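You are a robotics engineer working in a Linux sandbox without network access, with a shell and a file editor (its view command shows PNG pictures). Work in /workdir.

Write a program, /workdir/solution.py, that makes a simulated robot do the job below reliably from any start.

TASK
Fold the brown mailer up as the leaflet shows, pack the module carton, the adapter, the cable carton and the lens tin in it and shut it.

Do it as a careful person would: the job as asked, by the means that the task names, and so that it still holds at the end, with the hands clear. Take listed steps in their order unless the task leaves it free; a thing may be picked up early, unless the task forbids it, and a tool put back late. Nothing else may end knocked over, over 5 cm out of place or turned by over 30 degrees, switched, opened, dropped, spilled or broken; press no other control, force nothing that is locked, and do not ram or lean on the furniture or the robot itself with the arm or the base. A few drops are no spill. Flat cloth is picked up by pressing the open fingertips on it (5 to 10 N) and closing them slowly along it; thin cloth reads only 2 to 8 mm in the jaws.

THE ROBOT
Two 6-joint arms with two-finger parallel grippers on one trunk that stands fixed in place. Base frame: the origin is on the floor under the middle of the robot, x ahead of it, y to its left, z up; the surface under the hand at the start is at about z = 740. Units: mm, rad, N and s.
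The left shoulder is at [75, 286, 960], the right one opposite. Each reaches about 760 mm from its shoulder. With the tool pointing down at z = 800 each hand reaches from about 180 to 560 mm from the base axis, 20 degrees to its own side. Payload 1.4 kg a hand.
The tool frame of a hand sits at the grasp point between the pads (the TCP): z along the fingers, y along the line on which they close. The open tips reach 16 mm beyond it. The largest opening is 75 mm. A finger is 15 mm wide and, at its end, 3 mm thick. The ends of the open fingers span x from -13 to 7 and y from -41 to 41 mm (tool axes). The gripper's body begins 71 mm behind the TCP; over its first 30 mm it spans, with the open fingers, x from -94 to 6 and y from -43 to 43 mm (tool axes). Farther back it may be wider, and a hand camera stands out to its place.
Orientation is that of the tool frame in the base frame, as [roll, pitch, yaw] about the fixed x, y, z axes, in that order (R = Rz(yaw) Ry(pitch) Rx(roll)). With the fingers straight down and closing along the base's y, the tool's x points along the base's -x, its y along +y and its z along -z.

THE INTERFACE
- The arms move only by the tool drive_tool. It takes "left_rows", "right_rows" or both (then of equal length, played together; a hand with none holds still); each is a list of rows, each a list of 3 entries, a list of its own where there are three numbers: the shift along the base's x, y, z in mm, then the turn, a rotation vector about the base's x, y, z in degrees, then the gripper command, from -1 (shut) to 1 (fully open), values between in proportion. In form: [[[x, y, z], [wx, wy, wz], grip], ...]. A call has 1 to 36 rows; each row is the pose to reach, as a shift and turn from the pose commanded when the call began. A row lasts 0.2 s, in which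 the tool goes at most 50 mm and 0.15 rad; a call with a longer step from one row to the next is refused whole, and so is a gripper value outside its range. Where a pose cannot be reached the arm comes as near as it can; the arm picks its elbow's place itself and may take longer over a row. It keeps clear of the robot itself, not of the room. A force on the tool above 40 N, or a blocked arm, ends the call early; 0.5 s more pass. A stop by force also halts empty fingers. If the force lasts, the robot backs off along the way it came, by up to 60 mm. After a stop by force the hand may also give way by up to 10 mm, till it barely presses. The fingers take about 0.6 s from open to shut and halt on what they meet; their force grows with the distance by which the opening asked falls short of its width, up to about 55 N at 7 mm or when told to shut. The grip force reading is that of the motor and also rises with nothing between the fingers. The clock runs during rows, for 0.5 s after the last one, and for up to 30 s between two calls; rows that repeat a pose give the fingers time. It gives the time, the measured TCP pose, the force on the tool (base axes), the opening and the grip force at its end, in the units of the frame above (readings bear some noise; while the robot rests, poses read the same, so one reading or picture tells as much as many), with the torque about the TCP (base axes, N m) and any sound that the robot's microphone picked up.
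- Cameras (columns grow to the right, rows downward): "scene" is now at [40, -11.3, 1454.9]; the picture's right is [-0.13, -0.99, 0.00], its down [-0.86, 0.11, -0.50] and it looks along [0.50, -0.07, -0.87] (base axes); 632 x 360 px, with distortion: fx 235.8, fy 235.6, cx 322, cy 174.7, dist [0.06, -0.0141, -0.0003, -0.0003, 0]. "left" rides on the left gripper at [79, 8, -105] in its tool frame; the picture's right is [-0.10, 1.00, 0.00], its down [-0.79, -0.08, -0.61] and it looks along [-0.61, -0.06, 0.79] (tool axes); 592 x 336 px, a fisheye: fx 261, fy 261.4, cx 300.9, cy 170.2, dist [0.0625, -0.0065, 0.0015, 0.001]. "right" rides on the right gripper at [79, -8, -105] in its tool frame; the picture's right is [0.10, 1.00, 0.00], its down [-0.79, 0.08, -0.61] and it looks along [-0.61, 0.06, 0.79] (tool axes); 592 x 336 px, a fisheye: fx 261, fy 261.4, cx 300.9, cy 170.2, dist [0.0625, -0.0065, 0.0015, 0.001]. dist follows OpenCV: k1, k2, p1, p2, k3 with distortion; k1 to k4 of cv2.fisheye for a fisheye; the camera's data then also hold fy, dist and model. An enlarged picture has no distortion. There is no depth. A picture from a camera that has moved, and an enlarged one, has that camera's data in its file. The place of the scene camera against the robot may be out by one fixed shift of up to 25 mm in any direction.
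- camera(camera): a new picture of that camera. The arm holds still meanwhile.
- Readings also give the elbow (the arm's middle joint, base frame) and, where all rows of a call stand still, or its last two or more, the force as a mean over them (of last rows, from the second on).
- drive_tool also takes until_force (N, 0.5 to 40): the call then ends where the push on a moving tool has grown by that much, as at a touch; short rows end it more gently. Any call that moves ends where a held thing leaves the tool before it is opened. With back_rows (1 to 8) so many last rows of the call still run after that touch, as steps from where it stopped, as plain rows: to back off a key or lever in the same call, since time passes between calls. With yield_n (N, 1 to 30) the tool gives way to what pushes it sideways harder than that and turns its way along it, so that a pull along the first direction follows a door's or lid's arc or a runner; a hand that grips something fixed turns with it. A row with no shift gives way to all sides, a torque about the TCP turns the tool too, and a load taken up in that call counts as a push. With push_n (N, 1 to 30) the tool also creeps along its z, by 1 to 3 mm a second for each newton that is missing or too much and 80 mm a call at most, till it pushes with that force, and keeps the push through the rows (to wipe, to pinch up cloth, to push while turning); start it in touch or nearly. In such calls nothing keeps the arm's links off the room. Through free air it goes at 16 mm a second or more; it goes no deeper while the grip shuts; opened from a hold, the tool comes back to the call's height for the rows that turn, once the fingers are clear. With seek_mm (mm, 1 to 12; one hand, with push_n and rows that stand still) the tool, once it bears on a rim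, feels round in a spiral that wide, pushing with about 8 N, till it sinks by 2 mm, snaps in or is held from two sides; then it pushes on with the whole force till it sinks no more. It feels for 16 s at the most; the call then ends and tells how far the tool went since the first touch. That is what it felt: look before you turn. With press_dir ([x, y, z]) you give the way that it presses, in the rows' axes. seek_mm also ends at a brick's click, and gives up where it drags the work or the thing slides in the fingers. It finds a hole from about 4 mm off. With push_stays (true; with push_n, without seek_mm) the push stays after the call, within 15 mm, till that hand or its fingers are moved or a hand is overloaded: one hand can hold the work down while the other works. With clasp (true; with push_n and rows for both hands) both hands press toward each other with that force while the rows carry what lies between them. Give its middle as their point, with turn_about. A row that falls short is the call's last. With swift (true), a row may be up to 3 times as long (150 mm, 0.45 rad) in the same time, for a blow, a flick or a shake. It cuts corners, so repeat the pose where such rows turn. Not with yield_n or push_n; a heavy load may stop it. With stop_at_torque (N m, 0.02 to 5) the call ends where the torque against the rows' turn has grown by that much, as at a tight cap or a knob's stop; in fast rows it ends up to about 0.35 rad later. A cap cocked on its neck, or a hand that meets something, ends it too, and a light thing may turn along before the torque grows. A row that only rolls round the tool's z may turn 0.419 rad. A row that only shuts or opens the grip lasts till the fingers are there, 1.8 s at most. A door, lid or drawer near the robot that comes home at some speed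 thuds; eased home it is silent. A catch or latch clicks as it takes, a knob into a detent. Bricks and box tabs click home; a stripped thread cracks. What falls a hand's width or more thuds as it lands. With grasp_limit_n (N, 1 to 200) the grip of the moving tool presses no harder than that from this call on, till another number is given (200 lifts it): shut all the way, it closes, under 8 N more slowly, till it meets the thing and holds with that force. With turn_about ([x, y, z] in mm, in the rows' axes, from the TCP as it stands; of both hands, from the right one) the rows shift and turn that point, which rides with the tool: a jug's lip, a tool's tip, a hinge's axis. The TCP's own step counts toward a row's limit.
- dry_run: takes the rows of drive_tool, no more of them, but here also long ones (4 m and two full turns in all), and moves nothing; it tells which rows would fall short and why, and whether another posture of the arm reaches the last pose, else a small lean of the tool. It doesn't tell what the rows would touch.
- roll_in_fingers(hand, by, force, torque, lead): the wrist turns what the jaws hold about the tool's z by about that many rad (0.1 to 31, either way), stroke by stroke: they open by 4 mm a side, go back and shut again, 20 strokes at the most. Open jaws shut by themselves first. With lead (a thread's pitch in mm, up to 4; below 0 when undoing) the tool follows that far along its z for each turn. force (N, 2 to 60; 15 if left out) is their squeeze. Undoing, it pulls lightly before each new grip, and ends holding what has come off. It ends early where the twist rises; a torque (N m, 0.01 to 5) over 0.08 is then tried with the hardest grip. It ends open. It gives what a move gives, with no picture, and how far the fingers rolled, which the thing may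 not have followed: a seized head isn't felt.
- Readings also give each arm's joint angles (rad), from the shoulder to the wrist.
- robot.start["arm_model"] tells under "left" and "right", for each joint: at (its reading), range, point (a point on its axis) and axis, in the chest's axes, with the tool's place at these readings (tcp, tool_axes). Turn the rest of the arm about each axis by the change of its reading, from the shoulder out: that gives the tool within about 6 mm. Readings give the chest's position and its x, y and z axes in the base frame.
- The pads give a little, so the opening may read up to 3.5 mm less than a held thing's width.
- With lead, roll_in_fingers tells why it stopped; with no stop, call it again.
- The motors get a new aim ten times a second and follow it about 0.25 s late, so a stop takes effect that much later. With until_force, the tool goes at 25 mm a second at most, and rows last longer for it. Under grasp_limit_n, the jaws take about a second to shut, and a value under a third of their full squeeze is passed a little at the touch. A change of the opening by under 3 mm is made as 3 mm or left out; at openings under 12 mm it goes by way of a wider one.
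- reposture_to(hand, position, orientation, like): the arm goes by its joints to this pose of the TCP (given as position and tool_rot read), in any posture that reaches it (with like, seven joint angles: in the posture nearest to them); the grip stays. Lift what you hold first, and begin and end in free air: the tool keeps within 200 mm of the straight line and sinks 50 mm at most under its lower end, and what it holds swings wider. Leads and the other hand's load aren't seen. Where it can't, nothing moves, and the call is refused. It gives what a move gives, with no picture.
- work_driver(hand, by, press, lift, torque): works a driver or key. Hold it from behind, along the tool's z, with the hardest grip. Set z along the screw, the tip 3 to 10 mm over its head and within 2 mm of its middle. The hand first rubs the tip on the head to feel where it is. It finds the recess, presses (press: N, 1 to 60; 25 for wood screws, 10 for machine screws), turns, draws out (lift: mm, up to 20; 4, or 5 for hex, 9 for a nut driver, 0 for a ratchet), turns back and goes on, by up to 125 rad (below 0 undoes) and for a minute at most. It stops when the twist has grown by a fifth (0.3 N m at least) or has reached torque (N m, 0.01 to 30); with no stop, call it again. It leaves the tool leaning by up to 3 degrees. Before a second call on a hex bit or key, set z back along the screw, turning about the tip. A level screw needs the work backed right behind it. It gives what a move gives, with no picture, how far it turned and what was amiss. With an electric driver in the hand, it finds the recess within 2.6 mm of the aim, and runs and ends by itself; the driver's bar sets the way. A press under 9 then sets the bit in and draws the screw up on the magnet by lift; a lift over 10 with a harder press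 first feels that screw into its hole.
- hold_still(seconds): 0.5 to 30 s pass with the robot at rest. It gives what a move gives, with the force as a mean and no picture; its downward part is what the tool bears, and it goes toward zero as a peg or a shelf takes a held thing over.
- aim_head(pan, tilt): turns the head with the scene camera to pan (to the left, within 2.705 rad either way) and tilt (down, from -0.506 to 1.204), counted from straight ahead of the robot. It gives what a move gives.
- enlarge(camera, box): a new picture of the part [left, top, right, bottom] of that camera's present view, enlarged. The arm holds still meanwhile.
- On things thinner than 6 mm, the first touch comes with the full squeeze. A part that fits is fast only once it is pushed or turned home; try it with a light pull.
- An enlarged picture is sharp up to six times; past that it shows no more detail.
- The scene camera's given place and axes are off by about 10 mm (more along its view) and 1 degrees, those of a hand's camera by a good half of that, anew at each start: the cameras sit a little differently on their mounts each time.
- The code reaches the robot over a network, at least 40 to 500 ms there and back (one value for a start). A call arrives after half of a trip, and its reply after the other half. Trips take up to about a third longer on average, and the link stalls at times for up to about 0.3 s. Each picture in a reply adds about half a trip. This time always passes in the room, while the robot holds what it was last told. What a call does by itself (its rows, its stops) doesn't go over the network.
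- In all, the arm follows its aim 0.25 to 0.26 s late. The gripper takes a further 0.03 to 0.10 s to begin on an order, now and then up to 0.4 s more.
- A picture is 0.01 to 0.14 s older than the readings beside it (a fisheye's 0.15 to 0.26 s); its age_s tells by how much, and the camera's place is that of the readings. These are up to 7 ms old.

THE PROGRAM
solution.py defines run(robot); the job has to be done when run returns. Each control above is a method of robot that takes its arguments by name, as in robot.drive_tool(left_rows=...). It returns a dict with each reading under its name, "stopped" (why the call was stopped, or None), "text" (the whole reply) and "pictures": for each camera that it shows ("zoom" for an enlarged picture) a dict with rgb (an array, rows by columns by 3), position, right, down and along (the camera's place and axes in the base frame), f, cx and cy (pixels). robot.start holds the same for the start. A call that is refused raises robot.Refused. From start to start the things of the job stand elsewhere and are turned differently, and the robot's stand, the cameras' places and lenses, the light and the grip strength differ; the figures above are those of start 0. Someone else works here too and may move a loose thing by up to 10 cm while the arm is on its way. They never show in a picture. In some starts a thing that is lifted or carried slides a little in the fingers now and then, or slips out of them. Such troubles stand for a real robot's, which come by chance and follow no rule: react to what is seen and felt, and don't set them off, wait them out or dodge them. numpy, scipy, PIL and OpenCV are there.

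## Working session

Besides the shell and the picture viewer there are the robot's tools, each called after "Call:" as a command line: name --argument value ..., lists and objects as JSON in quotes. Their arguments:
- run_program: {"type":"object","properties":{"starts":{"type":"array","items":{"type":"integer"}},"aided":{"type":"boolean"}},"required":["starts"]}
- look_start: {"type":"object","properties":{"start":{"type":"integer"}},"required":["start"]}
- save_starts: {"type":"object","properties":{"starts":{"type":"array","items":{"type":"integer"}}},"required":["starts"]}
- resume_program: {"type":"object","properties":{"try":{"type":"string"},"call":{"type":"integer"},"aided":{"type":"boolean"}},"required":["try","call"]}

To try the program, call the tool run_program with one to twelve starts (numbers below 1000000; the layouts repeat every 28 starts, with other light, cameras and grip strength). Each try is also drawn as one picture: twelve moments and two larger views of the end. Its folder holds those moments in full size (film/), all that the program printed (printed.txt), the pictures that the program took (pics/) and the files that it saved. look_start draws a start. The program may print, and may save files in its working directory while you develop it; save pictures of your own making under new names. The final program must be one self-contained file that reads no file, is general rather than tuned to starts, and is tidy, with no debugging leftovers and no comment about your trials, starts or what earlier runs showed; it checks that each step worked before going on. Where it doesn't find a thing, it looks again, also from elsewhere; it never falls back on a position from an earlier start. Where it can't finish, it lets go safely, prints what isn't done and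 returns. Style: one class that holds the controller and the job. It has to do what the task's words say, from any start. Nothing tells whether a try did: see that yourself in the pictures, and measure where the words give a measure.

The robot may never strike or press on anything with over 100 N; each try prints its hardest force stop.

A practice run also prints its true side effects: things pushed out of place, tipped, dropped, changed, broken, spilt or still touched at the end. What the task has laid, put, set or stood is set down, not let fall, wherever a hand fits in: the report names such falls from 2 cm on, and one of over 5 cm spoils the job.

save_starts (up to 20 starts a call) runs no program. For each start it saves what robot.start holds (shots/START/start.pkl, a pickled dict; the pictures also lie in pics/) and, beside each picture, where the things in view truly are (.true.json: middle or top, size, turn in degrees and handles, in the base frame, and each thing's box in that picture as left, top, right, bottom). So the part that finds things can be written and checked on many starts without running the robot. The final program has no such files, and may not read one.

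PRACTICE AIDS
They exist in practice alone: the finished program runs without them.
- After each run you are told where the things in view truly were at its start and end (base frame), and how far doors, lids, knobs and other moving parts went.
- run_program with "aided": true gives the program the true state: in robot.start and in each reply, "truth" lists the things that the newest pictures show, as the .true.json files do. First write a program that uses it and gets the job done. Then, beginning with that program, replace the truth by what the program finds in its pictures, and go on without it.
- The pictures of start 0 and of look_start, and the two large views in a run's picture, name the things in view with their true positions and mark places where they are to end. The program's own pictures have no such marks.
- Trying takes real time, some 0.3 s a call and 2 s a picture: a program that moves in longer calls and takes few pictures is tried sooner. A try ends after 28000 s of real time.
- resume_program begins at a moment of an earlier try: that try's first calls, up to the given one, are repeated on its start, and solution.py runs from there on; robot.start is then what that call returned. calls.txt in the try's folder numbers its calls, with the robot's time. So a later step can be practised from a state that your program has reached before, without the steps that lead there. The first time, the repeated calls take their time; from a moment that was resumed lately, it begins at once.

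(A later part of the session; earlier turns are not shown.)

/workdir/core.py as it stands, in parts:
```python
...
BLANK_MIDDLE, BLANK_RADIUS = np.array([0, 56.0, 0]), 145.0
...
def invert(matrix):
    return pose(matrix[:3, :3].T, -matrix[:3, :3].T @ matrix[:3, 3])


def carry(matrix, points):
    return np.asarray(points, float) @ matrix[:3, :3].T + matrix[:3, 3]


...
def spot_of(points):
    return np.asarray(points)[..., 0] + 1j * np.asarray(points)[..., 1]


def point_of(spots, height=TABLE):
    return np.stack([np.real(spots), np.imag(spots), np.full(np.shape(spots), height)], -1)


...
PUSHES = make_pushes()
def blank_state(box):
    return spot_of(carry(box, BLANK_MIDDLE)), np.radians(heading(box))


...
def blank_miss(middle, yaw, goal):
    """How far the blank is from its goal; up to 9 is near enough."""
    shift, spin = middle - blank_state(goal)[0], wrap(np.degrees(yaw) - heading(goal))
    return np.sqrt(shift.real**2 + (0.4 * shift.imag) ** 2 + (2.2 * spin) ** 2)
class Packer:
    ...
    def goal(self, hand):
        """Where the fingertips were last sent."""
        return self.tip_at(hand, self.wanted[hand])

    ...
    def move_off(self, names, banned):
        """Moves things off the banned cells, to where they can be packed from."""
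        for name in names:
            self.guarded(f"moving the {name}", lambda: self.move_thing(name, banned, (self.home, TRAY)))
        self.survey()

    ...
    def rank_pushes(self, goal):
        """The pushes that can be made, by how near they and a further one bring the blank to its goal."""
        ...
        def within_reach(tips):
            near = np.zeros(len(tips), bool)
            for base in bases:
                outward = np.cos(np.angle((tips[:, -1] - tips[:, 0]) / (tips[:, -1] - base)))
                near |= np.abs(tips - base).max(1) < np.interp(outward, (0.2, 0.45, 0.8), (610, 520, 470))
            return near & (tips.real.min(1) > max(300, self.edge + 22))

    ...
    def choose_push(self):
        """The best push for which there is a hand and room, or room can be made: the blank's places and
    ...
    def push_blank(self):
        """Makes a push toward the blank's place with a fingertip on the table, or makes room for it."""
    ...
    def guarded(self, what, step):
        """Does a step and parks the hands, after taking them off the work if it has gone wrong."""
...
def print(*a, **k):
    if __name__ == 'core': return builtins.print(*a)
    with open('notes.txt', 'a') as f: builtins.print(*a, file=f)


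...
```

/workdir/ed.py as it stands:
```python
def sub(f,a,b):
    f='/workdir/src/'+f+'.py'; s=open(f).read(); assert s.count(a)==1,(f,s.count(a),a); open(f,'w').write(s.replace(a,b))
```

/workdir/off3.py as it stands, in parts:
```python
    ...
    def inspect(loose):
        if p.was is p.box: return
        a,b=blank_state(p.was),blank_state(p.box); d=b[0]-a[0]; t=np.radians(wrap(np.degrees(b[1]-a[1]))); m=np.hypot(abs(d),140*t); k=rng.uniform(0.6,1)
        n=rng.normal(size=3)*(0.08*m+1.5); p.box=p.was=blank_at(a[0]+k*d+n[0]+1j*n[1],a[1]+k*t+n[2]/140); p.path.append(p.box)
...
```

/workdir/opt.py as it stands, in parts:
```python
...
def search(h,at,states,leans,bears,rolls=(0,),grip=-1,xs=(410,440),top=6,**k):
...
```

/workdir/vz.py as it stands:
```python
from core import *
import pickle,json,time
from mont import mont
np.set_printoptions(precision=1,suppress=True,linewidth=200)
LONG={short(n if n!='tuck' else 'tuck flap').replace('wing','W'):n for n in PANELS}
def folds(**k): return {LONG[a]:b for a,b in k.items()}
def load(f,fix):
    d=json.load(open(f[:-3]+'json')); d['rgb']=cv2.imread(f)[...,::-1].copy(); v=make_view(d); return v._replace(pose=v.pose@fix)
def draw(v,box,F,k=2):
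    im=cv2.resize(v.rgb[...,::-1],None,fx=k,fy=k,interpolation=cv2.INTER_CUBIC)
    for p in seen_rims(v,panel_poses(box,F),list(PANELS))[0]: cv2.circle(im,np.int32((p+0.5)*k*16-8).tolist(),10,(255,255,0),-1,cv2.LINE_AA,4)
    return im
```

```bash
cd /workdir; cat > pushes.py <<'E'
import glob,re,numpy as np,sys
R=[];cnt=[]
for d in sorted(sum([glob.glob(f'runs/{r}_start*') for r in sys.argv[1:]],[])):
    try: T=open(d+'/notes.txt').read().split('\n')
    except: continue
    last=None;n=0;L=None;meant=None;seq=[]
    for l in T:
        m=re.search(r'(calibration|inspect).*\[([-\d.]+), ([-\d.]+)\] ([-\d.]+)',l)
        if 'push ' in l and re.search(r'push (\d+):',l): L=int(re.search(r'push (\d+):',l)[1])
        mm=re.search(r'meant \[([-\d.]+), ([-\d.]+)\] ([-\d.]+)',l)
        if mm: meant=np.array(mm.groups(),float)
        if m:
            now=np.array(m.groups()[1:],float)
            if meant is not None:
                def dv(a,b): x=a-b; x[2]=((x[2]+180)%360-180)*2.53; return x
                a,b=dv(meant,last),dv(now,last)
                R.append((L,a@b/(a@a),np.linalg.norm(a)-a@b/np.linalg.norm(a))); seq.append(f'{L}:{a@b/(a@a):.1f}'); meant=None
            last=now
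    print(d[5:],' '.join(seq))
R=np.array(R)
for lo,hi in [(0,10),(10,20),(20,30),(30,70),(70,300)]:
    s=R[(R[:,0]>lo)&(R[:,0]<=hi)]
    if len(s): print(lo,hi,len(s),np.round(np.percentile(s[:,1],[0,10,50,90,100]),2),np.round(np.percentile(s[:,2],[0,10,50,90,100]),1))
E
python3 pushes.py 085 090 094 096
```

```text
085_start28 245:0.9 180:0.3 180:0.9 178:0.8 179:0.4 247:0.2 180:0.4 178:1.0 40:1.0
085_start29 179:1.0 249:1.0 90:1.0 180:0.7 246:0.3 179:0.4 180:0.9 130:1.0
085_start31 180:0.6 180:0.6 130:1.1 131:0.3 90:1.1 90:0.9 180:0.3 129:1.0 60:0.9 25:1.1
085_start32 60:1.0 60:0.9
085_start33 131:1.0 178:1.0 246:0.3 177:1.0 60:0.9
085_start35 130:1.0 25:1.3
085_start36 131:0.8 60:1.0 15:1.3
085_start39 129:1.0
085_start40 180:0.8 180:0.9 61:0.9
085_start41 131:0.3 179:0.8 130:1.0 130:1.0 91:0.9 178:1.0 25:0.8
085_start49 180:1.0 40:1.0 15:1.4
085_start52 130:0.6 130:0.5 90:1.1 40:1.2 25:1.5
090_start100 130:1.0 60:1.0
090_start101 91:0.6 90:1.0 60:0.9 25:1.0
090_start102 130:0.7 90:1.0 25:0.9
090_start103 90:0.7 90:0.6 60:1.0 15:1.2
090_start104 40:1.2 25:1.1 8:0.5 8:0.9 8:0.6 8:1.3 8:1.4
090_start105 180:1.0 40:1.0
090_start106 
090_start107 130:1.0
090_start108 130:0.6 130:0.5 90:1.1 40:1.0 25:1.6
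090_start109 91:0.8 60:1.0 15:1.0
090_start110 60:1.0 25:1.2 25:1.1
090_start123 129:1.0
094_start106 40:1.1
094_start111 129:1.0
094_start112 245:0.9 180:0.2 180:0.6 179:0.3 130:0.3 246:0.6 130:0.5 178:1.0 90:1.0 25:1.2
094_start113 179:1.0 60:1.0 131:0.5 249:1.0 130:0.6 90:1.1 129:1.0 60:1.0 25:0.9 40:1.0
094_start114 40:1.0 40:1.0 8:1.9 25:1.0
094_start115 61:0.9 247:0.9 180:0.4 130:1.0 246:0.3 179:0.6 129:1.0 91:0.8 25:1.3 25:1.2
094_start116 60:1.0 60:0.9
094_start5011 129:1.0
094_start5023 129:1.0
094_start5027 129:1.0 90:0.9 25:1.1 25:1.1
094_start5031 90:0.7 90:0.6 90:1.0
094_start5049 90:0.8 60:0.8 25:1.0
096_start119 130:0.9 25:1.1
096_start126 60:1.0 8:1.0 25:1.3
0 10 7 [0.49 0.56 1.04 1.62 1.95] [-4.7 -3.4 -0.3  2.8  3.2]
10 20 4 [1.05 1.1  1.23 1.37 1.42] [-3.9 -3.9 -3.3 -1.2 -0.6]
20 30 20 [0.79 0.91 1.13 1.31 1.58] [-9.  -6.2 -2.6  1.9  3.6]
30 70 28 [0.84 0.87 0.99 1.05 1.23] [-5.4 -2.3  0.7  6.2  9.9]
70 300 89 [0.19 0.33 0.91 1.02 1.09] [-10.1  -2.8  11.3  76.5 136.9]
```

```bash
cd /workdir; python3 - <<'E'
from ed import sub
sub('e_slide','''    def rank_pushes(self, goal):
        """The pushes that can be made, by how near they and a further one bring the blank to its goal."""
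''','''    def rank_pushes(self, goal, tried):
        """The pushes that can be made, by how near they and a further one bring the blank to its goal.
        After pushes that have done little, only longer ones that land elsewhere count."""
''')
sub('e_slide','''        def within_reach(tips):
            near = np.zeros(len(tips), bool)''','''        fresh = (PUSHES.length > 5 * len(tried)) & (np.abs(PUSHES.landing[:, None] - tried) > 25).all(1)

        def possible(tips):
            near = np.zeros(len(tips), bool)''')
sub('e_slide','''            return near & (tips.real.min(1) > max(300, self.edge + 22))''','''            return fresh & near & (tips.real.min(1) > max(300, self.edge + 22))''')
sub('e_slide','usable = np.flatnonzero(within_reach(tips))','usable = np.flatnonzero(possible(tips))')
sub('e_slide','misses[within_reach(tips)]','misses[possible(tips)]')
sub('e_slide','''(900, 300), (900, -300)]))

        fresh''','''(900, 300), (900, -300)]))
        fresh''')
sub('e_slide','def choose_push(self):','def choose_push(self, tried):')
sub('e_slide','self.rank_pushes(self.home)','self.rank_pushes(self.home, tried)')
sub('e_slide','''    def push_blank(self):''','''    def push_blank(self, tried):''')
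sub('e_slide','''self.choose_push()
        if astray:
            return self.move_off(astray, banned)
''','''self.choose_push(tried)
        if astray:
            return self.move_off(astray, banned)
        tried.append(spot_of(carry(invert(self.box), point_of(tips[0])) - BLANK_MIDDLE))
''')
sub('e_slide','''        for _ in range(25):
            if blank_miss(*blank_state(self.box), self.home) < 9:
                return
            self.guarded("pushing the flat mailer", self.push_blank)
            self.inspect({})
''','''        tried = []
        for _ in range(35):
            before = self.box
            if blank_miss(*blank_state(before), self.home) < 9 + min(len(tried), 3):
                return
            self.guarded("pushing the flat mailer", lambda: self.push_blank(tried))
            self.inspect({})
            if blank_miss(*blank_state(self.box), before) > 10 or len(tried) > 7:
                tried.clear()
''')
E
grep -n "choose_push\|rank_pushes\|push_blank" off3.py | head; grep -v -E "drive_tool$|camera$|enlarge$|hold_still$" runs/095_start119/calls.txt | head; grep -B8 -A3 STOP runs/085_start29/notes.txt | cut -c1-200
```

```text
2 3.0 s aim_head
259 496.6 s reposture_to
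260 497.4 s reposture_to
300 584.4 s reposture_to
301 585.1 s reposture_to
469 899.0 s reposture_to
470 899.8 s reposture_to
[336] squared: B=87 F=84 lfe=84 rbe=90 rfe=84
[339] edge:  | l at[-220,-31,-2] err[3,0,-1] F[-10,-2,2]
[340] lifted 68 64.3 51.0: B=87 F=84 lbe=88 lfe=84 rbe=90 rfe=84
[342] edge:  | l at[-220,-30,-1] err[4,0,0] F[-7,6,2]
[343] lifted 68 63.4 49.5: B=87 F=84 lbe=88 lfe=84 rbe=90 rfe=84
[345] edge:  | l at[-221,-30,-1] err[2,0,0] F[-6,1,1]
[346] lifted 68 65.1 63.5: B=87 F=84 lI=16 lT=36 lfe=84 rbe=90 rfe=84
[350] creased: B=87 F=84 lI=4 lT=64 lfe=84 rbe=90 rfe=84
[355] STOP stopped in row 4 (right hand): the force on the tool passed its limit at 40 N (the reading
rolling the left wall: a move was cut short: stopped in row 4 (right hand): the force on the tool passed its limit at 40 N (the readings are from after the stop); the commanded pose is now the measure
[362] inspect 978  [429.41, -3.64] -91.31 lO=23/33 lT=69/55 lI=1/2 F=80/83 B=88/86
[372] squared: B=87 F=84 lI=1 lT=51 lbe=88 rbe=90 rfe=84 box[425,3,741] -91 t0
```

```bash
cd /workdir && cat src/e_slide.py
```

```text
    # ------------------------------------------------------------ bringing the blank to where it can be folded

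    def rank_pushes(self, goal, tried):
        """The pushes that can be made, by how near they and a further one bring the blank to its goal.
        After pushes that have done little, only longer ones that land elsewhere count."""
        bases = [spot_of(self.true[hand].points[0]) for hand in HANDS]
        rim = spot_of(outline_marks(OUTLINE, 25)[0] - BLANK_MIDDLE)
        things = patch(*(body_corners(body)[0] for body in self.things.values()))
        fixtures = self.clutter + things * (1 - patch([(0, -300), (0, 300), (900, 300), (900, -300)]))
        fresh = (PUSHES.length > 5 * len(tried)) & (np.abs(PUSHES.landing[:, None] - tried) > 25).all(1)

        def possible(tips):
            near = np.zeros(len(tips), bool)
            for base in bases:
                outward = np.cos(np.angle((tips[:, -1] - tips[:, 0]) / (tips[:, -1] - base)))
                near |= np.abs(tips - base).max(1) < np.interp(outward, (0.2, 0.45, 0.8), (610, 520, 470))
            return fresh & near & (tips.real.min(1) > max(300, self.edge + 22))

        def crowding(layer, spots, margin):
            room = cv2.distanceTransform(np.uint8(layer == 0), cv2.DIST_L2, 3) * MAP_STEP
            depth = np.maximum(0, margin - room[tuple(np.moveaxis(cells(point_of(spots)), -1, 0))]).max(2)
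            return np.maximum(0, depth[:, 1:] - depth[:, :1]).mean(1)

        middles, yaws, tips = pushed(*blank_state(self.box), slice(None))
        rims = middles[..., None] + np.exp(1j * yaws)[..., None] * rim
        costs = (0.35 * blank_miss(middles[:, -1], yaws[:, -1], goal) + 0.04 * PUSHES.length
                 + 6 * crowding(fixtures, rims, 30) + crowding(things, rims, 15)
                 + 3 * np.maximum(0, min(self.edge + 110, middles[0, 0].real) - middles.real.min(1)))
        usable = np.flatnonzero(possible(tips))
        for index in usable:
            state = middles[index, -1], yaws[index, -1]
            later, turned, tips = pushed(*state, [0, 3, 6])
            misses = blank_miss(later[:, -1], turned[:, -1], goal) + 4 + 0.08 * PUSHES.length
            costs[index] += misses[possible(tips)].min(initial=blank_miss(*state, goal))
        return usable[np.argsort(costs[usable])]

    def pushing_hand(self, tips, facing):
        """A hand and its rotation for a push along these places. Its flat side is toward the card,
        and it leans so that the fingertip does not dig into the table."""
        heights, points = self.heights(), point_of(tips)
        ways = unit(np.gradient(points, axis=0))
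        for reaching, trailing in [(0, 10), (0, 0), (0, 20), (18, 10), (18, 0), (32, 0)]:
            options = []
            for hand, spin in product(HANDS, range(0, 360, 30)):
                outward = np.degrees(np.angle(tips.mean() - spot_of(self.true[hand].points[0])))
                rotation = (turn(np.radians(trailing) * np.cross(UP, ways[4])) @ rot_z(outward) @ rot_y(-reaching)
                            @ rot_z(spin) @ aim(-UP, (-1, 0, 0)))
                places, postures = [pose(rotation, point) for point in points], []
                if (abs(np.angle(spot_of(rotation[:, 0]) / facing)) > 1.7 or min(map(self.off_wall, places)) < 0
                        or min(headroom(heights, place, 0) for place in places) < -8):
                    continue
                for index, height in [(-1, 45), (-1, 0), (4, 0), (0, 0), (0, 45)]:
                    postures.append(self.posture(hand, raised(places[index], height), 0.15))
                    if postures[-1] is None or digging(self.true[hand], postures[-1], ways[index]) > 0.5 + height:
                        break
                else:
                    if np.abs(np.diff(postures, axis=0)).max() < 1.5:
                        twist, bend = np.abs(postures).max(0)[5], np.min(postures, axis=0)[2]
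                        options.append((twist - 2 * min(bend, 1.3), hand, rotation))
            if options:
                return min(options, key=lambda option: option[0])[1:]
        return None

    def choose_push(self, tried):
        """The best push for which there is a hand and room, or room can be made: the blank's places and
        the fingertip's along it, the hand with its rotation, and the cells that have to be free."""
        (middle, yaw), stuck, tries = blank_state(self.box), set(), 0
        courses = pushed(middle, yaw, slice(None))
        for index in self.rank_pushes(self.home, tried):
            middles, yaws, tips = (stages[index] for stages in courses)
            places = [blank_at(*state) for state in zip(middles, yaws)]
            swept = widened(patch(*(flat(place, OUTLINE) for place in places)), 5)
            astray = self.in_the_way(swept)
            if stuck.intersection(astray):
                continue
            tries += 1
            if tries > 60:
                break
            tips = np.r_[middle + np.exp(1j * yaw) * PUSHES.landing[index], tips]
            choice = self.pushing_hand(tips, (tips[1] - tips[0]) * np.exp(1j * (yaws[3] - yaw)))
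            if choice is not None:
                banned = np.maximum(widened(swept, 25), self.elbow_room())
                stuck.update(name for name in astray
                             if not self.plan_move(name, self.things[name], banned, (self.home, TRAY)))
                if not stuck.intersection(astray):
                    return places, tips, *choice, astray, banned
        raise Trouble("the flat mailer is out of reach")

    def push_blank(self, tried):
        """Makes a push toward the blank's place with a fingertip on the table, or makes room for it."""
        places, tips, hand, rotation, astray, banned = self.choose_push(tried)
        if astray:
            return self.move_off(astray, banned)
        tried.append(spot_of(carry(invert(self.box), point_of(tips[0])) - BLANK_MIDDLE))
        part = tip_corner(rotation, -UP)
        stations = [pose(rotation, point - rotation @ part * UP) for point in point_of(tips)]
        self.come(hand, dict(pose=raised(stations[0], 45), grip=-1), dict(pose=raised(stations[0], 10)))
        self.settle(hand, 2.5)
        self.go(hand, 4, dict(pose=stations[0], push=-2.5 * UP))
        self.go(hand, 9, *[dict(pose=station, push=point_of(2.5 * step / abs(step), -2.5))
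                           for station, step in zip(stations[1:], np.diff(tips))], dict(rows=2))
        self.tell(f'push {abs(tips[-1] - tips[1]):.0f}', [hand])
        back = places[-1][:3, :3] @ places[0][:3, :3].T @ point_of(0.8 * (tips[0] - tips[1]), 3)
        self.go(hand, 12, dict(pose=pose(at=back) @ self.actual(hand), push=(0, 0, 0)))
        self.let_go(hand, 40)
        self.box = places[-1]
        self.note('meant', self.box[:2, 3], heading(self.box))

    def slide_blank(self):
        tried = []
        for _ in range(35):
            before = self.box
            if blank_miss(*blank_state(before), self.home) < 9 + min(len(tried), 3):
                return
            self.guarded("pushing the flat mailer", lambda: self.push_blank(tried))
            self.inspect({})
            if blank_miss(*blank_state(self.box), before) > 10 or len(tried) > 7:
                tried.clear()
        raise Trouble("the flat mailer cannot be brought to its place")

    def place_blank(self):
        """Clears the things away and pushes the blank to the middle, its front wall toward the robot:
        either with room for a finger on the table before it, or out over the table's edge."""
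        self.survey()
        ahead = max(395, self.edge + 144) if self.edge < 275 else self.edge + 88
        self.home = pose(rot_z(-90), (ahead, np.clip(self.wall + 495, 0, 20), TABLE + CARD / 2))
        self.slide_blank()
        self.clear_workplace()
        self.calibrate()
        self.mark('ready')

    def strayed(self):
        change = invert(self.home) @ self.box
        return np.linalg.norm(change[:2, 3] * (0.6, 1)) > 16 or abs(heading(change)) > 5.5

    def put_back(self):
        """Brings a mailer that has been shifted back to its place."""
        if self.folded(76, "front wall"):
            self.guarded("sliding the mailer back", self.realign)
            self.inspect({})
        elif not self.folded(20, "front wall"):
            self.slide_blank()
        if not self.locked:
            self.clear_workplace()

    def realign(self):
        """Takes the mailer by its standing front wall and slides it back to its place."""
        for hand in sorted(HANDS, key=lambda h: SIDE[h] * self.box[1, 3]):
            tip = pose(tilt(hand, 5, 0, 90), (SIDE[hand] * 35, -57, 38))
            start, end = self.box @ tip, self.home @ tip
            if all(self.posture(hand, place, 0.05, False) is not None for place in (raised(start, 50), start, end)):
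                self.come(hand, dict(pose=raised(start, 50), grip=grip_for(32)))
                self.go(hand, 10, dict(pose=start))
                self.pinch(hand, dict(grip=-1, rows=4))
                self.go(hand, 8, dict(pose=end, push=-UP))
                self.settle(hand, 4)
                self.box = self.home
                self.go(hand, 15, dict(grip=grip_for(20), push=(0, 0, 0), rows=3), dict(pose=raised(end, 55)))
                return
        raise Trouble("the mailer is out of reach")
```

```bash
cd /workdir && cat src/f_job.py && cat final.py && ls
```

```text
    # ------------------------------------------------------------ the job

    def withdraw(self):
        """Sets down what a hand holds and lifts the hands off whatever they touch, a pressing one last."""
        for hand in sorted(HANDS, key=lambda h: self.reading[h + "_force"][2]):
            gap, here = self.reading[hand + "_finger_gap"], self.actual(hand)
            self.go(hand, 10, dict(pose=here, push=(0, 0, 0), rows=4))
            while gap > 14 and self.grip[hand] < -0.99 and self.miss(hand) < 9 and self.goal(hand)[2, 3] > TABLE + 8:
                self.go(hand, 6, dict(pose=raised(self.goal(hand), max(-12, TABLE + 7 - self.goal(hand)[2, 3]))))
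            if grip_for(gap - 0.8) > self.grip[hand]:
                self.move(squeeze=200, **{hand: [dict(grip=grip_for(gap + 14), rows=4)]})
            if here[2, 3] < TABLE + 215:
                above = raised(self.goal(hand), 75)
                upright = here[2, 2] < -0.45 and self.reaches(hand, above)
                self.go(hand, 12, dict(pose=above if upright else backed(self.goal(hand), 60)))

    def guarded(self, what, step):
        """Does a step and parks the hands, after taking them off the work if it has gone wrong."""
        for action in (step, self.withdraw, self.withdraw, self.park):
            try:
                action()
                return self.park()
            except (Trouble, self.robot.Refused) as trouble:
                print(f"{what}: {trouble}")
        raise Trouble("the hands are not free to move")

    def attempt(self, what, step, check, done, tries=5):
        """Does a step until a look shows that it has worked; puts right what has been shifted meanwhile."""
        for count in range(tries):
            if done():
                self.mark(what.replace(' ', '_'))
                return
            if self.strayed():
                self.put_back()
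            if count > 1 and len(self.locked) < 2:
                self.guarded("the things", self.clear_workplace)
            self.guarded(what, step)
            check()
        if not done():
            raise Trouble(f"{what} did not succeed in {tries} tries")

    def folded(self, degrees, *names):
        return all(self.folds[name] >= degrees for name in names)

    def fold_tray(self):
        def inspect_walls():
            self.inspect({"front wall": (0, 110), "back wall": (0, 110)})

        for wall, step in [("front wall", self.raise_front_wall), ("back wall", self.raise_back_wall)]:
            self.attempt(f"raising the {wall}", step, inspect_walls, lambda: self.folded(76, wall))
        for hand in HANDS[::-1]:
            ears = dict.fromkeys([f"{hand} back ear", f"{hand} front ear"], (-20, 110))
            self.attempt(f"folding the {hand} ears", lambda: self.fold_ears(hand),
                         lambda: self.inspect({**STANDING, **ears}), lambda: self.folded(68, *ears))
        for hand in HANDS:
            self.attempt(f"rolling the {hand} wall", lambda: self.roll_wall(hand), lambda: self.inspect_side(hand),
                         lambda: hand in self.locked)

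    def pack_things(self):
        self.survey()
        for name in THINGS:
            self.attempt(f"packing the {name}", lambda: self.pack(name), lambda: self.check_packed(name),
                         lambda: name in self.packed, 8)

    def close_mailer(self):
        self.fold_wings()
        self.attempt("shutting the lid", self.shut_lid, self.inspect_lid, lambda: self.folded(85, "lid", "tuck"))

    def do_job(self):
        stages = [("looking at the flat mailer", self.calibrate), ("bringing it into place", self.place_blank),
                  ("folding the tray", self.fold_tray), ("packing the things", self.pack_things),
                  ("shutting the lid", self.close_mailer)]
        for index, (_, stage) in enumerate(stages):
            try:
                stage()
            except Exception as trouble:
                print(f"Given up: {trouble}. Not done: " + "; ".join(what for what, _ in stages[index:]))
                with suppress(Trouble):
                    self.guarded("letting go", self.withdraw)
                return
        print("The mailer is folded, packed and shut.")
"""final.py: the clean solution.py, without the development lines"""
import glob,re,ast,sys
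src=''.join(open(f).read() for f in sorted(glob.glob('/workdir/src/[a-z]*_*.py')))
out=[l for l in src.split('\n') if not re.search(r'self\.(note|tell|mark)\(',l) and not l.rstrip().endswith('# dev')]
src='\n'.join(out).rstrip('\n')+'\n\n\ndef run(robot):\n    Packer(robot).do_job()\n'
src=re.sub(r'\n+class Packer','\n\n\nclass Packer',src)
tree=ast.parse(src)
names=[n.id for n in ast.walk(tree) if isinstance(n,ast.Name) and isinstance(n.ctx,ast.Load)]+[n.attr for n in ast.walk(tree) if isinstance(n,ast.Attribute) and isinstance(n.ctx,ast.Load)]
for n in ast.walk(tree):
    if isinstance(n,ast.FunctionDef):
        if n.name not in names and n.name not in('run','__init__'): print('unused def',n.name)
        loads={x.id for x in ast.walk(n) if isinstance(x,ast.Name) and isinstance(x.ctx,ast.Load)}
        for x in ast.walk(n):
            if isinstance(x,ast.Name) and isinstance(x.ctx,ast.Store) and x.id not in loads and x.id!='_': print('unused var',n.name,x.id)
        for a in n.args.args:
            if a.arg not in loads and a.arg!='self': print('unused arg',n.name,a.arg)
    if isinstance(n,(ast.Import,ast.ImportFrom)):
        for a in n.names:
            if (a.asname or a.name) not in names: print('unused import',a.name)
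    if isinstance(n,ast.Attribute) and isinstance(n.ctx,ast.Store) and n.attr not in names: print('unused attr',n.attr)
for n in tree.body:
    if isinstance(n,ast.Assign):
        for x in ast.walk(n.targets[0]):
            if isinstance(x,ast.Name) and x.id not in names: print('unused const',x.id)
print('lines',src.count('\n'),'over 120:',sum(len(l)>120 for l in src.split('\n')),'truth' in src,'known.get' in src)
open(sys.argv[1] if len(sys.argv)>1 else '/workdir/solution.py','w').write(src)
a1.py
a2.py
a3.py
a4.py
a5.py
build.py
c1.py
c2.py
c3.py
c4.py
c5.py
c6.py
cast.py
cast2.py
core.py
drift.py
e.py
e1.py
ed.py
fake.py
final.py
final_v1.py
g3.py
geo.py
jumps.py
ld.py
lg.py
lib.py
lt.py
m.png
model.py
mont.py
n.sh
off.py
off2.py
off3.py
opt.py
pics
pushes.py
reach.py
rg.py
rg2.py
runs
s.sh
shots
solution.py
src
start0
sv.py
t.py
t1.py
t2.py
t39.py
t40.py
tmp
tx.py
v.py
vz.py
w.py
wa.py
x.py
x1.py
x2.py
xfull.py
```

```bash
cd /workdir && python3 -c "
import numpy as np
a=np.arange(5)+1j
print((np.abs(a[:,None]-[])>25).all(1), (np.abs(a[:,None]-[30+0j])>25).all(1))
" && grep -n "PUSHES\|def pushed\|def blank_miss" -r src | head -20 && sed -n '/^def all_pushes/,/^PUSHES/p;/^def pushed/,/^def /p' src/aa_card.py | head -90
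```

```text
[ True  True  True  True  True] [ True  True  True  True  True]
src/ab_items.py:187:PUSHES = make_pushes()
src/ab_items.py:198:def pushed(middle, yaw, stages):
src/ab_items.py:200:    middles, yaws = middle + np.exp(1j * yaw) * PUSHES.shift[:, stages], yaw + PUSHES.turn[:, stages]
src/ab_items.py:201:    return middles, yaws, middles + np.exp(1j * yaws) * PUSHES.bearing[:, None]
src/ab_items.py:204:def blank_miss(middle, yaw, goal):
src/e_slide.py:11:        fresh = (PUSHES.length > 5 * len(tried)) & (np.abs(PUSHES.landing[:, None] - tried) > 25).all(1)
src/e_slide.py:27:        costs = (0.35 * blank_miss(middles[:, -1], yaws[:, -1], goal) + 0.04 * PUSHES.length
src/e_slide.py:34:            misses = blank_miss(later[:, -1], turned[:, -1], goal) + 4 + 0.08 * PUSHES.length
src/e_slide.py:80:            tips = np.r_[middle + np.exp(1j * yaw) * PUSHES.landing[index], tips]
```

```bash
cd /workdir && cat src/b_ctl.py
```

```text
class Packer:
    """The controller of both arms and the job."""

    def __init__(self, robot):
        self.robot = robot
        self.reading = robot.start
        chest = np.array(robot.start["chest position"])
        self.arms = {h: make_arm(robot.start["arm_model"][h], chest) for h in HANDS}
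        self.told_mount = {h: invert(self.read_pose(h)) @ make_view(robot.start["pictures"][h]).pose
                           for h in HANDS}
        self.true, self.mount, self.head_fix = dict(self.arms), dict(self.told_mount), np.eye(4)
        self.sightings, self.placings, self.head = [], [], robot.start["head pan, tilt"]
        self.box, self.home, self.folds = None, None, dict.fromkeys(PANELS, 0)
        self.clicked, self.locked = False, set()
        self.things, self.packed, self.clutter, self.bare = {}, [], None, None
        self.edge, self.wall = None, -465.0
        self.grip = {h: 1.0 for h in HANDS}
        self.sent = {h: forward(self.arms[h], self.read_angles(h)) for h in HANDS}
        self.owed, self.wanted, self.push, self.lead, self.bias = {}, {}, {}, {}, {}
        self.adrift, self.gains = set(), dict.fromkeys(HANDS + ("scene",), np.ones(3, np.float32))
        self.forget_aims()

    # ------------------------------------------------------------ moving

    def read_angles(self, hand):
        return np.array(self.reading[hand + "_joint angles"])[JOINTS]

    def read_pose(self, hand):
        rotation = Rotation.from_euler("xyz", self.reading[hand + "_tool_rot"]).as_matrix()
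        return pose(rotation, self.reading[hand + "_position"]) @ pose(at=(0, 0, TIP))

    def link_angles(self, hand):
        """The readings, less the play by which the upright first joint trails its motor."""
        return self.read_angles(hand) - np.eye(6)[0] * PLAY * self.lead[hand][0] / LAG[0]

    def tip_at(self, hand, angles):
        return forward(self.true[hand], angles + sag(self.true[hand], angles))

    def actual(self, hand):
        """Where the fingertips are, by the calibrated arm."""
        return self.tip_at(hand, self.link_angles(hand))

    def goal(self, hand):
        """Where the fingertips were last sent."""
        return self.tip_at(hand, self.wanted[hand])

    def miss(self, hand):
        return np.linalg.norm(self.actual(hand)[:3, 3] - self.goal(hand)[:3, 3])

    def forget_aims(self):
        """Lets the next move begin from where the hands are."""
        self.owed = {}
        for hand in HANDS:
            self.wanted[hand] = self.read_angles(hand)
            self.push[hand], self.lead[hand], self.bias[hand] = np.zeros(3), np.zeros(6), np.zeros(6)

    def solve(self, hand, goal, near, margin=0.03, exact=False):
        """Joint readings at which the fingertips are truly at the goal, or None."""
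        angles = inverse(self.true[hand], goal, near, margin)
        if angles is None and not exact:
            angles = nearly(self.true[hand], goal, near, margin)
        return None if angles is None else angles - sag(self.true[hand], angles)

    def plan(self, ways, speed):
        """Rows of (joint angles, push, grip) for each hand, through the ways' stations in step."""
        rows = {h: [] for h in ways}
        state = {h: (self.goal(h), self.push[h], self.grip[h]) for h in ways}
        angles = dict(self.wanted)
        for index in range(max(len(way) for way in ways.values())):
            ends, count = {}, 1
            for hand, way in ways.items():
                station = way[min(index, len(way) - 1)]
                start, push, grip = state[hand]
                ends[hand] = (station.get("pose", start), np.array(station.get("push", push), float),
                              station.get("grip", grip))
                shift, spin = gap_between(start, ends[hand][0])
                need = (np.linalg.norm(shift) + 2 * np.linalg.norm(ends[hand][1] - push)) / speed
                need = max(need, np.linalg.norm(spin) / min(0.11, 0.012 * speed),
                           station.get("rows", 3 * abs(ends[hand][2] - grip) / 2))
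                count = max(count, int(np.ceil(need - 1e-6)))
            for hand in ways:
                (start, push, grip), (end, end_push, end_grip) = state[hand], ends[hand]
                for share in np.arange(1, count + 1) / count:
                    angles[hand] = self.solve(hand, blend(start, end, share), angles[hand])
                    if angles[hand] is None:
                        raise Trouble(f"the {hand} hand cannot reach {np.round(end[:3, 3])}")
                    rows[hand].append((angles[hand], push + (end_push - push) * share,
                                       grip + (end_grip - grip) * share))
                state[hand] = ends[hand]
        return rows

    def reaches(self, hand, *goals):
        """Whether the hand can go through these poses."""
        try:
            self.plan({hand: [dict(pose=goal) for goal in goals]}, 60)
        except Trouble:
            return False
        return True

    def posture(self, hand, goal, margin=0.08, exact=True):
        """Joint readings for a pose anywhere about the table, or None."""
        arm = self.true[hand]
        wrist = carry(goal, WRIST) - arm.points[0]
        seed = np.array([np.arctan2(wrist[1], wrist[0]) * arm.axes[0, 2], 0.9, 1.4, 0.8, 1.57, 0])
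        twist = invert(forward(arm, seed)) @ goal
        seed[5] = np.arctan2(twist[1, 0] - twist[0, 1], twist[0, 0] + twist[1, 1]) * (arm.axes[5] @ arm.tip[:3, 2])
        return self.solve(hand, goal, np.clip(seed, *arm.limits.T), margin, exact)

    def off_wall(self, tip):
        """How far a hand and its wrist keep from the wall at the table's right end, beyond a margin."""
        return min(carry(tip, hand_points(OPENING))[:, 1].min() - 12, carry(tip, WRIST)[1] - 75) - self.wall

    def route(self, hand, goal, heights=None):
        """Stations that lead to a pose by turning all joints evenly, over whatever is in the way."""
        here, start, end = self.goal(hand), self.wanted[hand], self.posture(hand, goal, 0.03, False)
        if end is None:
            raise Trouble(f"the {hand} hand cannot reach {np.round(goal[:3, 3])}")
        count = 2 + int(max(np.linalg.norm(gap_between(here, goal)[0]) / 30, np.abs(end - start).max() / 0.11))
        postures = np.linspace(start, end, count + 1)[1:-1]
        plain = [self.tip_at(hand, angles) for angles in postures]
        levels = np.linspace(here[2, 3], goal[2, 3], count + 1)[1:]
        way = [raised(place, z - place[2, 3]) for place, z in zip(plain, levels)]
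        least = min(0, self.off_wall(here), self.off_wall(goal))
        way = [pose(at=(0, max(0, least - self.off_wall(place)), 0)) @ place for place in way]
        if heights is not None:
            lifts = maximum_filter1d([max(0, 8 - headroom(heights, place, OPENING, True)) for place in way], 3)
            way = [raised(place, lift) for place, lift in zip(way, lifts)]
        way = [place if self.solve(hand, place, angles, 0.05, True) is not None else spare
               for place, spare, angles in zip(way, plain, postures)]
        return [dict(pose=place) for place in way + [goal]]

    def command(self, hand, angles, push):
        """The pose to ask for: it leads the joints' friction and winds them up for the push."""
        arm = self.arms[hand]
        change = angles - self.wanted[hand]
        self.lead[hand] = np.clip(self.lead[hand] + 3 * change, -LAG, LAG)
        self.bias[hand] = self.bias[hand] * np.exp(-np.abs(change).max() / 0.8)
        self.wanted[hand], self.push[hand] = angles, push
        wind_up = jacobian(arm, angles)[1][:3].T @ push / 1000 / STIFFNESS
        asked = np.clip(angles + self.lead[hand] + self.bias[hand] + wind_up,
                        arm.limits[:, 0] + 0.015, arm.limits[:, 1] - 0.015)
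        return forward(arm, asked)

    def move(self, speed=30.0, squeeze=None, **ways):
        """Leads hands through stations, at `speed` mm a row. A station is a dict that may give
        a pose, a push (N, base axes) to exert there, a grip and a least number of rows."""
        rows = self.plan(ways, speed)
        self.send([{h: (self.command(h, angles, push), grip) for h, (angles, push, grip) in zip(ways, step)}
                   for step in zip(*rows.values())], squeeze)

    def send(self, steps, squeeze):
        """Plays steps, each of which gives some hands a pose to ask for and a grip. Card that
        springs from between the fingers stops the arms, a jolt may make a pressing arm slack and
        a pose may fall a little short: the arms then go on from where they are."""
        for _ in range(len(steps) + 8):
            rows, last, before = [], dict(self.sent), dict(self.sent)
            for index, step in enumerate({**self.owed, **step} for step in steps):
                count = 1 + int(max(span(last[h], end) for h, (end, _) in step.items()))
                rows += [(index, {h: (blend(last[h], end, (k + 1) / count), grip)
                                  for h, (end, grip) in step.items()}) for k in range(count)]
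                last.update({h: end for h, (end, _) in step.items()})
            self.drive([row for _, row in rows[:36]], squeeze)
            why, done = self.reading["stopped"], 36
            short = FALLEN_SHORT.findall(self.reading["text"])
            self.owed = {h: (self.sent[h], self.grip[h]) for h in HANDS if why or self.slack(h)}
            self.sent.update({h: forward(self.arms[h], self.read_angles(h)) for h in self.owed})
            self.adrift.update(self.owed, (hand for hand, *_ in short))
            if self.owed and not why: self.note('SLACK', list(self.owed))
            if why:
                if "left the tool" not in why:
                    break
                done = int(re.search(r"in row (\d+)", why).group(1)) - 1
            elif short:
                why, done = "a pose is out of reach", int(short[0][1])
                misses = {hand: max(float(mm) / 46, float(rad) / 0.14) for hand, _, mm, rad in short}
                self.note('SHORT', short)
                for hand, (end, self.grip[hand]) in rows[done - 1][1].items():
                    start = rows[done - 2][1][hand][0] if done > 1 else before[hand]
                    self.sent[hand] = blend(end, start, min(1, misses.get(hand, 0) / (span(start, end) + 1e-6)))
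                if max(misses.values()) > 0.75:
                    break
            if done >= len(rows):
                return
            steps = steps[rows[done][0]:]
        self.forget_aims()
        raise Trouble(f"a move was cut short: {why}")

    def slack(self, hand):
        """Whether an arm exerts no force though its command lies far from where it is."""
        lag = np.linalg.norm(gap_between(self.read_pose(hand), self.sent[hand])[0])
        if lag > 25 and np.linalg.norm(self.reading[hand + "_force"]) < 3.5: self.note('LAG', hand, lag, self.push[hand], self.reading[hand + "_force"])
        usual = 25 if np.linalg.norm(self.push[hand]) > 9 else 50
        return lag > usual and np.linalg.norm(self.reading[hand + "_force"]) < 3

    def drive(self, rows, squeeze):
        tables = {"grasp_limit_n": squeeze} if squeeze else {}
        for hand in rows[0]:
            origin = backed(self.sent[hand], TIP)
            gaps = [(*gap_between(origin, backed(row[hand][0], TIP)), row[hand][1]) for row in rows]
            tables[hand + "_rows"] = [[shift.tolist(), np.degrees(spin).tolist(), float(np.clip(grip, -1, 1))]
                                      for shift, spin, grip in gaps]
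        self.reading = self.robot.drive_tool(**tables)
        for hand in rows[0]:
            self.sent[hand], self.grip[hand] = rows[-1][hand]
        self.clicked |= "click" in self.reading["text"]

    def settle(self, hand, within=1.2):
        """Trims the command of a free hand, for the moves to come too, till it is where it was sent."""
        for tolerance in within * np.array([1, 1.1, 1.3, 1.6]):
            if self.miss(hand) < tolerance:
                return
            if self.miss(hand) > 22:
                raise Trouble(f"the {hand} hand is held up")
            error = self.wanted[hand] - self.link_angles(hand)
            error *= 0.06 / max(0.06, np.abs(error).max())
            self.bias[hand] = self.bias[hand] + 0.8 * error
            self.lead[hand] = np.clip(self.lead[hand] + 3 * error, -LAG, LAG)
            self.move(**{hand: [dict(rows=2)]})

    def park(self, spread=400):
        """Lifts the hands and takes them out of the head camera's way."""
        ways = {}
        for hand in HANDS:
            y = max(-SIDE[hand] * spread, min(self.wall + 85, -375))
            aside = pose(aim(-UP, (-1, 0, 0)), (650 - abs(y), y, TABLE + 220))
            if np.linalg.norm(gap_between(self.goal(hand), aside)[0]) > 10:
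                ways[hand] = [dict(station, push=(0, 0, 0)) for station in self.route(hand, aside, self.heights())]
        if ways:
            self.move(speed=45, **ways)
        for hand in HANDS:
            if hand in self.adrift or self.miss(hand) > 14:
                self.anchor(hand)

    def anchor(self, hand):
        """Rows count from the pose last commanded, which is known but roughly after a stop: this sets it anew."""
        tool = backed(self.sent[hand], TIP)
        before = gap_between(self.goal(hand), self.actual(hand))[0]  # dev
        self.reading = self.robot.reposture_to(
            hand=hand, position=tool[:3, 3].tolist(), like=self.reading[hand + "_joint angles"],
            orientation=Rotation.from_matrix(tool[:3, :3]).as_euler("xyz").tolist())
        self.adrift.discard(hand)
        self.note('anchor', hand, before, gap_between(self.goal(hand), self.actual(hand))[0])

    # ------------------------------------------------------------ looking

    def develop(self, camera, picture):
        """A picture as a view without its camera's colour cast."""
        rgb = picture["rgb"]
        gains = self.gains[camera] = white_balance(rgb, self.gains[camera])
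        return make_view(picture)._replace(rgb=rgb * np.where(rgb > 252, np.maximum(gains, 1), gains))

    def look(self, camera="scene"):
        """A picture with its camera's calibrated pose. A hand that still sways is given time to come to rest."""
        for _ in range(3):
            view = self.develop(camera, self.robot.camera(camera=camera)["pictures"][camera])
            if camera == "scene":
                self.scene = view
                return view._replace(pose=view.pose @ self.head_fix)
            if np.linalg.norm(gap_between(view.pose, self.read_pose(camera) @ self.told_mount[camera])[0]) < 2.5:
                break
            self.note('SWAY', gap_between(view.pose, self.read_pose(camera) @ self.told_mount[camera])[0])
            self.wait(0.5)
        return view._replace(pose=self.actual(camera) @ self.mount[camera])

    def zoom(self, points):
        """An enlarged head picture that holds the points."""
        pixels = project(self.scene, points, self.scene.pose @ self.head_fix)
        height, width = self.scene.rgb.shape[:2]
        middle = (pixels.min(0) + pixels.max(0)) / 2
        half = np.array([width, height]) / 2 * np.clip((np.ptp(pixels, axis=0) / (width, height)).max(), 1 / 6, 1)
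        middle = np.clip(middle, half, (width, height) - half)
        box = [int(round(edge)) for edge in np.r_[middle - half, middle + half]]
        view = self.develop("scene", self.robot.enlarge(camera="scene", box=box)["pictures"]["zoom"])
        return view._replace(pose=view.pose @ self.head_fix)

    def search_blank(self):
        """The flat blank's rough pose, by matching its shape anywhere on the table."""
        step, corner, half = 4.0, (-100, -800), 75
        kind = card_map(top_view(self.look(), corner, (1300, 1600), step, TABLE))
        best = (0, None)
        for yaw in range(0, 360, 3):
            corners = carry(pose(rot_z(yaw)), np.c_[OUTLINE, 0 * OUTLINE[:, 0]])
            shape = np.zeros((2 * half + 1,) * 2, np.float32)
            cv2.fillPoly(shape, [np.int32(np.round(corners[:, 1::-1] / step)) + half], 1)
            area = shape.sum()
            shape = 2 * shape - cv2.dilate(shape, np.ones((11, 11)))
            score = cv2.matchTemplate(np.maximum(kind, 0), shape, cv2.TM_CCORR) / area
            cell = np.array(np.unravel_index(score.argmax(), score.shape))
            if score.max() > best[0]:
                at = (cell + half) * step + corner
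                best = (score.max(), pose(rot_z(yaw), (*at, TABLE + CARD / 2)))
        return best[1] if best[0] > 0.55 else None

    def inspect(self, loose):
        """Measures where the mailer stands and how far the loose panels are folded."""
        _, rough = match_shadow(self.look(), self.box, self.folds, range(-40, 41, 5), 130)
        change = invert(self.box) @ rough
        moved = np.linalg.norm(change[:2, 3]) > 9 or abs(heading(change)) > 6
        starts, corners = [self.box, rough][:1 + moved], []
        for box in starts:
            poses = panel_poses(box, self.folds)
            corners += [carry(poses[name], panel.corners) for name, panel in PANELS.items()]
        view = self.zoom(np.vstack([np.vstack(corners) + (margin, margin, 0) for margin in (-35, 35)]))
        fits = [fit_mailer(view, box, self.folds, loose) for box in starts]
        _, self.box, self.folds = max(fits, key=lambda fit: fit[0])
        self.note('inspect', round(max(fit[0] for fit in fits)), 'moved' * int(moved), self.box[:2, 3], heading(self.box), ' '.join(f"{short(n)}={self.folds[n]:.0f}/{self.robot.known.get(short(n), -99):.0f}" for n in loose))

    def around_blank(self, margin=25):
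        rim = OUTLINE + margin * unit(OUTLINE - (0, 60))
        return carry(self.box, np.c_[rim, 0 * rim[:, 0]])

    def find_blank(self):
        """Finds the flat blank, with the head turned if need be. Gives the head camera's pose as it is
        told and, in the blank's frame, as it is seen."""
        self.park()
        for pan, down in [(0, 1.0), (0.4, 0.9), (-0.4, 0.9), (0, 0.8)]:
            if np.abs(np.subtract(self.head, (pan, down))).max() > 0.01:
                self.head, self.reading = (pan, down), self.robot.aim_head(pan=pan, tilt=down)
            self.box = self.search_blank()
            view = None if self.box is None else self.zoom(self.around_blank(45))
            seen = view and locate_camera(view, self.box)
            if seen is not None:
                self.box = level(view.pose @ invert(seen[0]) @ self.box) if self.placings else self.box
                seen = locate_camera(view, self.box)
            if seen is not None:
                return view.pose, invert(self.box) @ seen[0]
        raise Trouble("the flat mailer is not in sight")

    def shoot_blank(self, rise):
        """Pictures of the blank by the hands' cameras, each with its hand and joint angles."""
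        middle, shots = carry(self.box, (0, 60, 0)), []
        frame = pose(rot_z(-90), (np.clip(middle[0] - 60, 400, 440), 0.5 * middle[1], TABLE + rise))
        for inward, ahead, spin, u, v, w in SURVEY:
            goals = {h: frame @ pose(tilt(h, inward, ahead, spin), (SIDE[h] * u, v, w)) for h in HANDS}
            ways = {h: [dict(pose=goal, grip=1), dict(rows=2)] for h, goal in goals.items() if self.reaches(h, goal)}
            if ways:
                self.move(**ways)
            shots += [(h, self.look(h), self.link_angles(h)) for h in ways]
        return shots

    def sight_blank(self, shots, placing, search):
        """Where the blank lies before the camera in each picture that shows it, and the weight of that."""
        sightings = []
        for hand, view, angles in shots:
            view = view._replace(pose=self.tip_at(hand, angles) @ self.mount[hand])
            found = locate_camera(view, self.box, search)
            if found is not None:
                weight = np.linalg.inv(np.linalg.cholesky(found[1] / 2 + np.diag([0.3] * 3 + [0.001] * 3) ** 2))
                sightings.append((hand, angles, placing, invert(found[0]) @ self.box, weight))
        return sightings

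    def calibrate(self):
        """Finds the arms' errors and the cameras' seats from views of the blank, while that lies still."""
        earlier, placing = self.sightings, len(self.placings)
        told, seen = self.find_blank()
        for rise in (0, 15, 40, 0):
            shots, before = self.shoot_blank(rise), told @ invert(seen)
            told, seen = self.find_blank()
            change = invert(before) @ told @ invert(seen)
            self.note('blank change', change[:3, 3], heading(change))
            if np.linalg.norm(change[:2, 3]) < 3 and abs(heading(change)) < 1:
                self.sightings = earlier + self.sight_blank(shots, placing, True)
                if min(sum(sighting[0] == h for sighting in self.sightings) for h in HANDS) >= 4:
                    break
        else:
            raise Trouble("the hands' cameras do not see the flat mailer")
        self.placings.append(self.box)
        self.fit_calibration()
        self.sightings = earlier + self.sight_blank(shots, placing, False)
        self.fit_calibration()
        self.head_fix = self.head_fix @ invert(told) @ self.box @ seen

    def fit_calibration(self):
        own = np.r_[[0.008] * 3, [0.04] * 3, 12, 4, 5, 0.005, 0.015, 0.005, 4, 4, 9, [0.007] * 3]
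        spread = np.r_[own, own, [30, 30, 0.05] * len(self.placings)]
        sagged = [angles + sag(self.true[hand], angles) for hand, angles, *_ in self.sightings]

        def unpack(x):
            errors, shifts = dict(zip(HANDS, x[:36].reshape(2, 18))), x[36:].reshape(-1, 3)
            return ({h: corrected(self.arms[h], errors[h]) for h in HANDS},
                    {h: self.told_mount[h] @ nudge(errors[h][12:]) for h in HANDS},
                    [blank @ nudge([u, v, 0, 0, 0, yaw]) for blank, (u, v, yaw) in zip(self.placings, shifts)])

        def misfit(x):
            (arms, mounts, blanks), parts = unpack(x), [x / spread]
            for (hand, _, placing, seen, weight), angles in zip(self.sightings, sagged):
                error = seen @ invert(blanks[placing]) @ forward(arms[hand], angles) @ mounts[hand]
                parts.append(weight @ np.r_[error[:3, 3], cv2.Rodrigues(error[:3, :3])[0].ravel()])
            return np.concatenate(parts)

        start = least_squares(misfit, 0 * spread, x_scale=spread, max_nfev=4).x
        fit = least_squares(misfit, start, x_scale=spread, loss="soft_l1", f_scale=2, ftol=1e-3)
        self.true, self.mount, self.placings = unpack(fit.x)
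        self.box = self.placings[-1]
        self.note('calibration', len(self.sightings), fit.fun[len(spread):].std(), np.degrees(fit.x[3:6]), np.degrees(fit.x[21:24]), self.box[:2, 3], heading(self.box))
```

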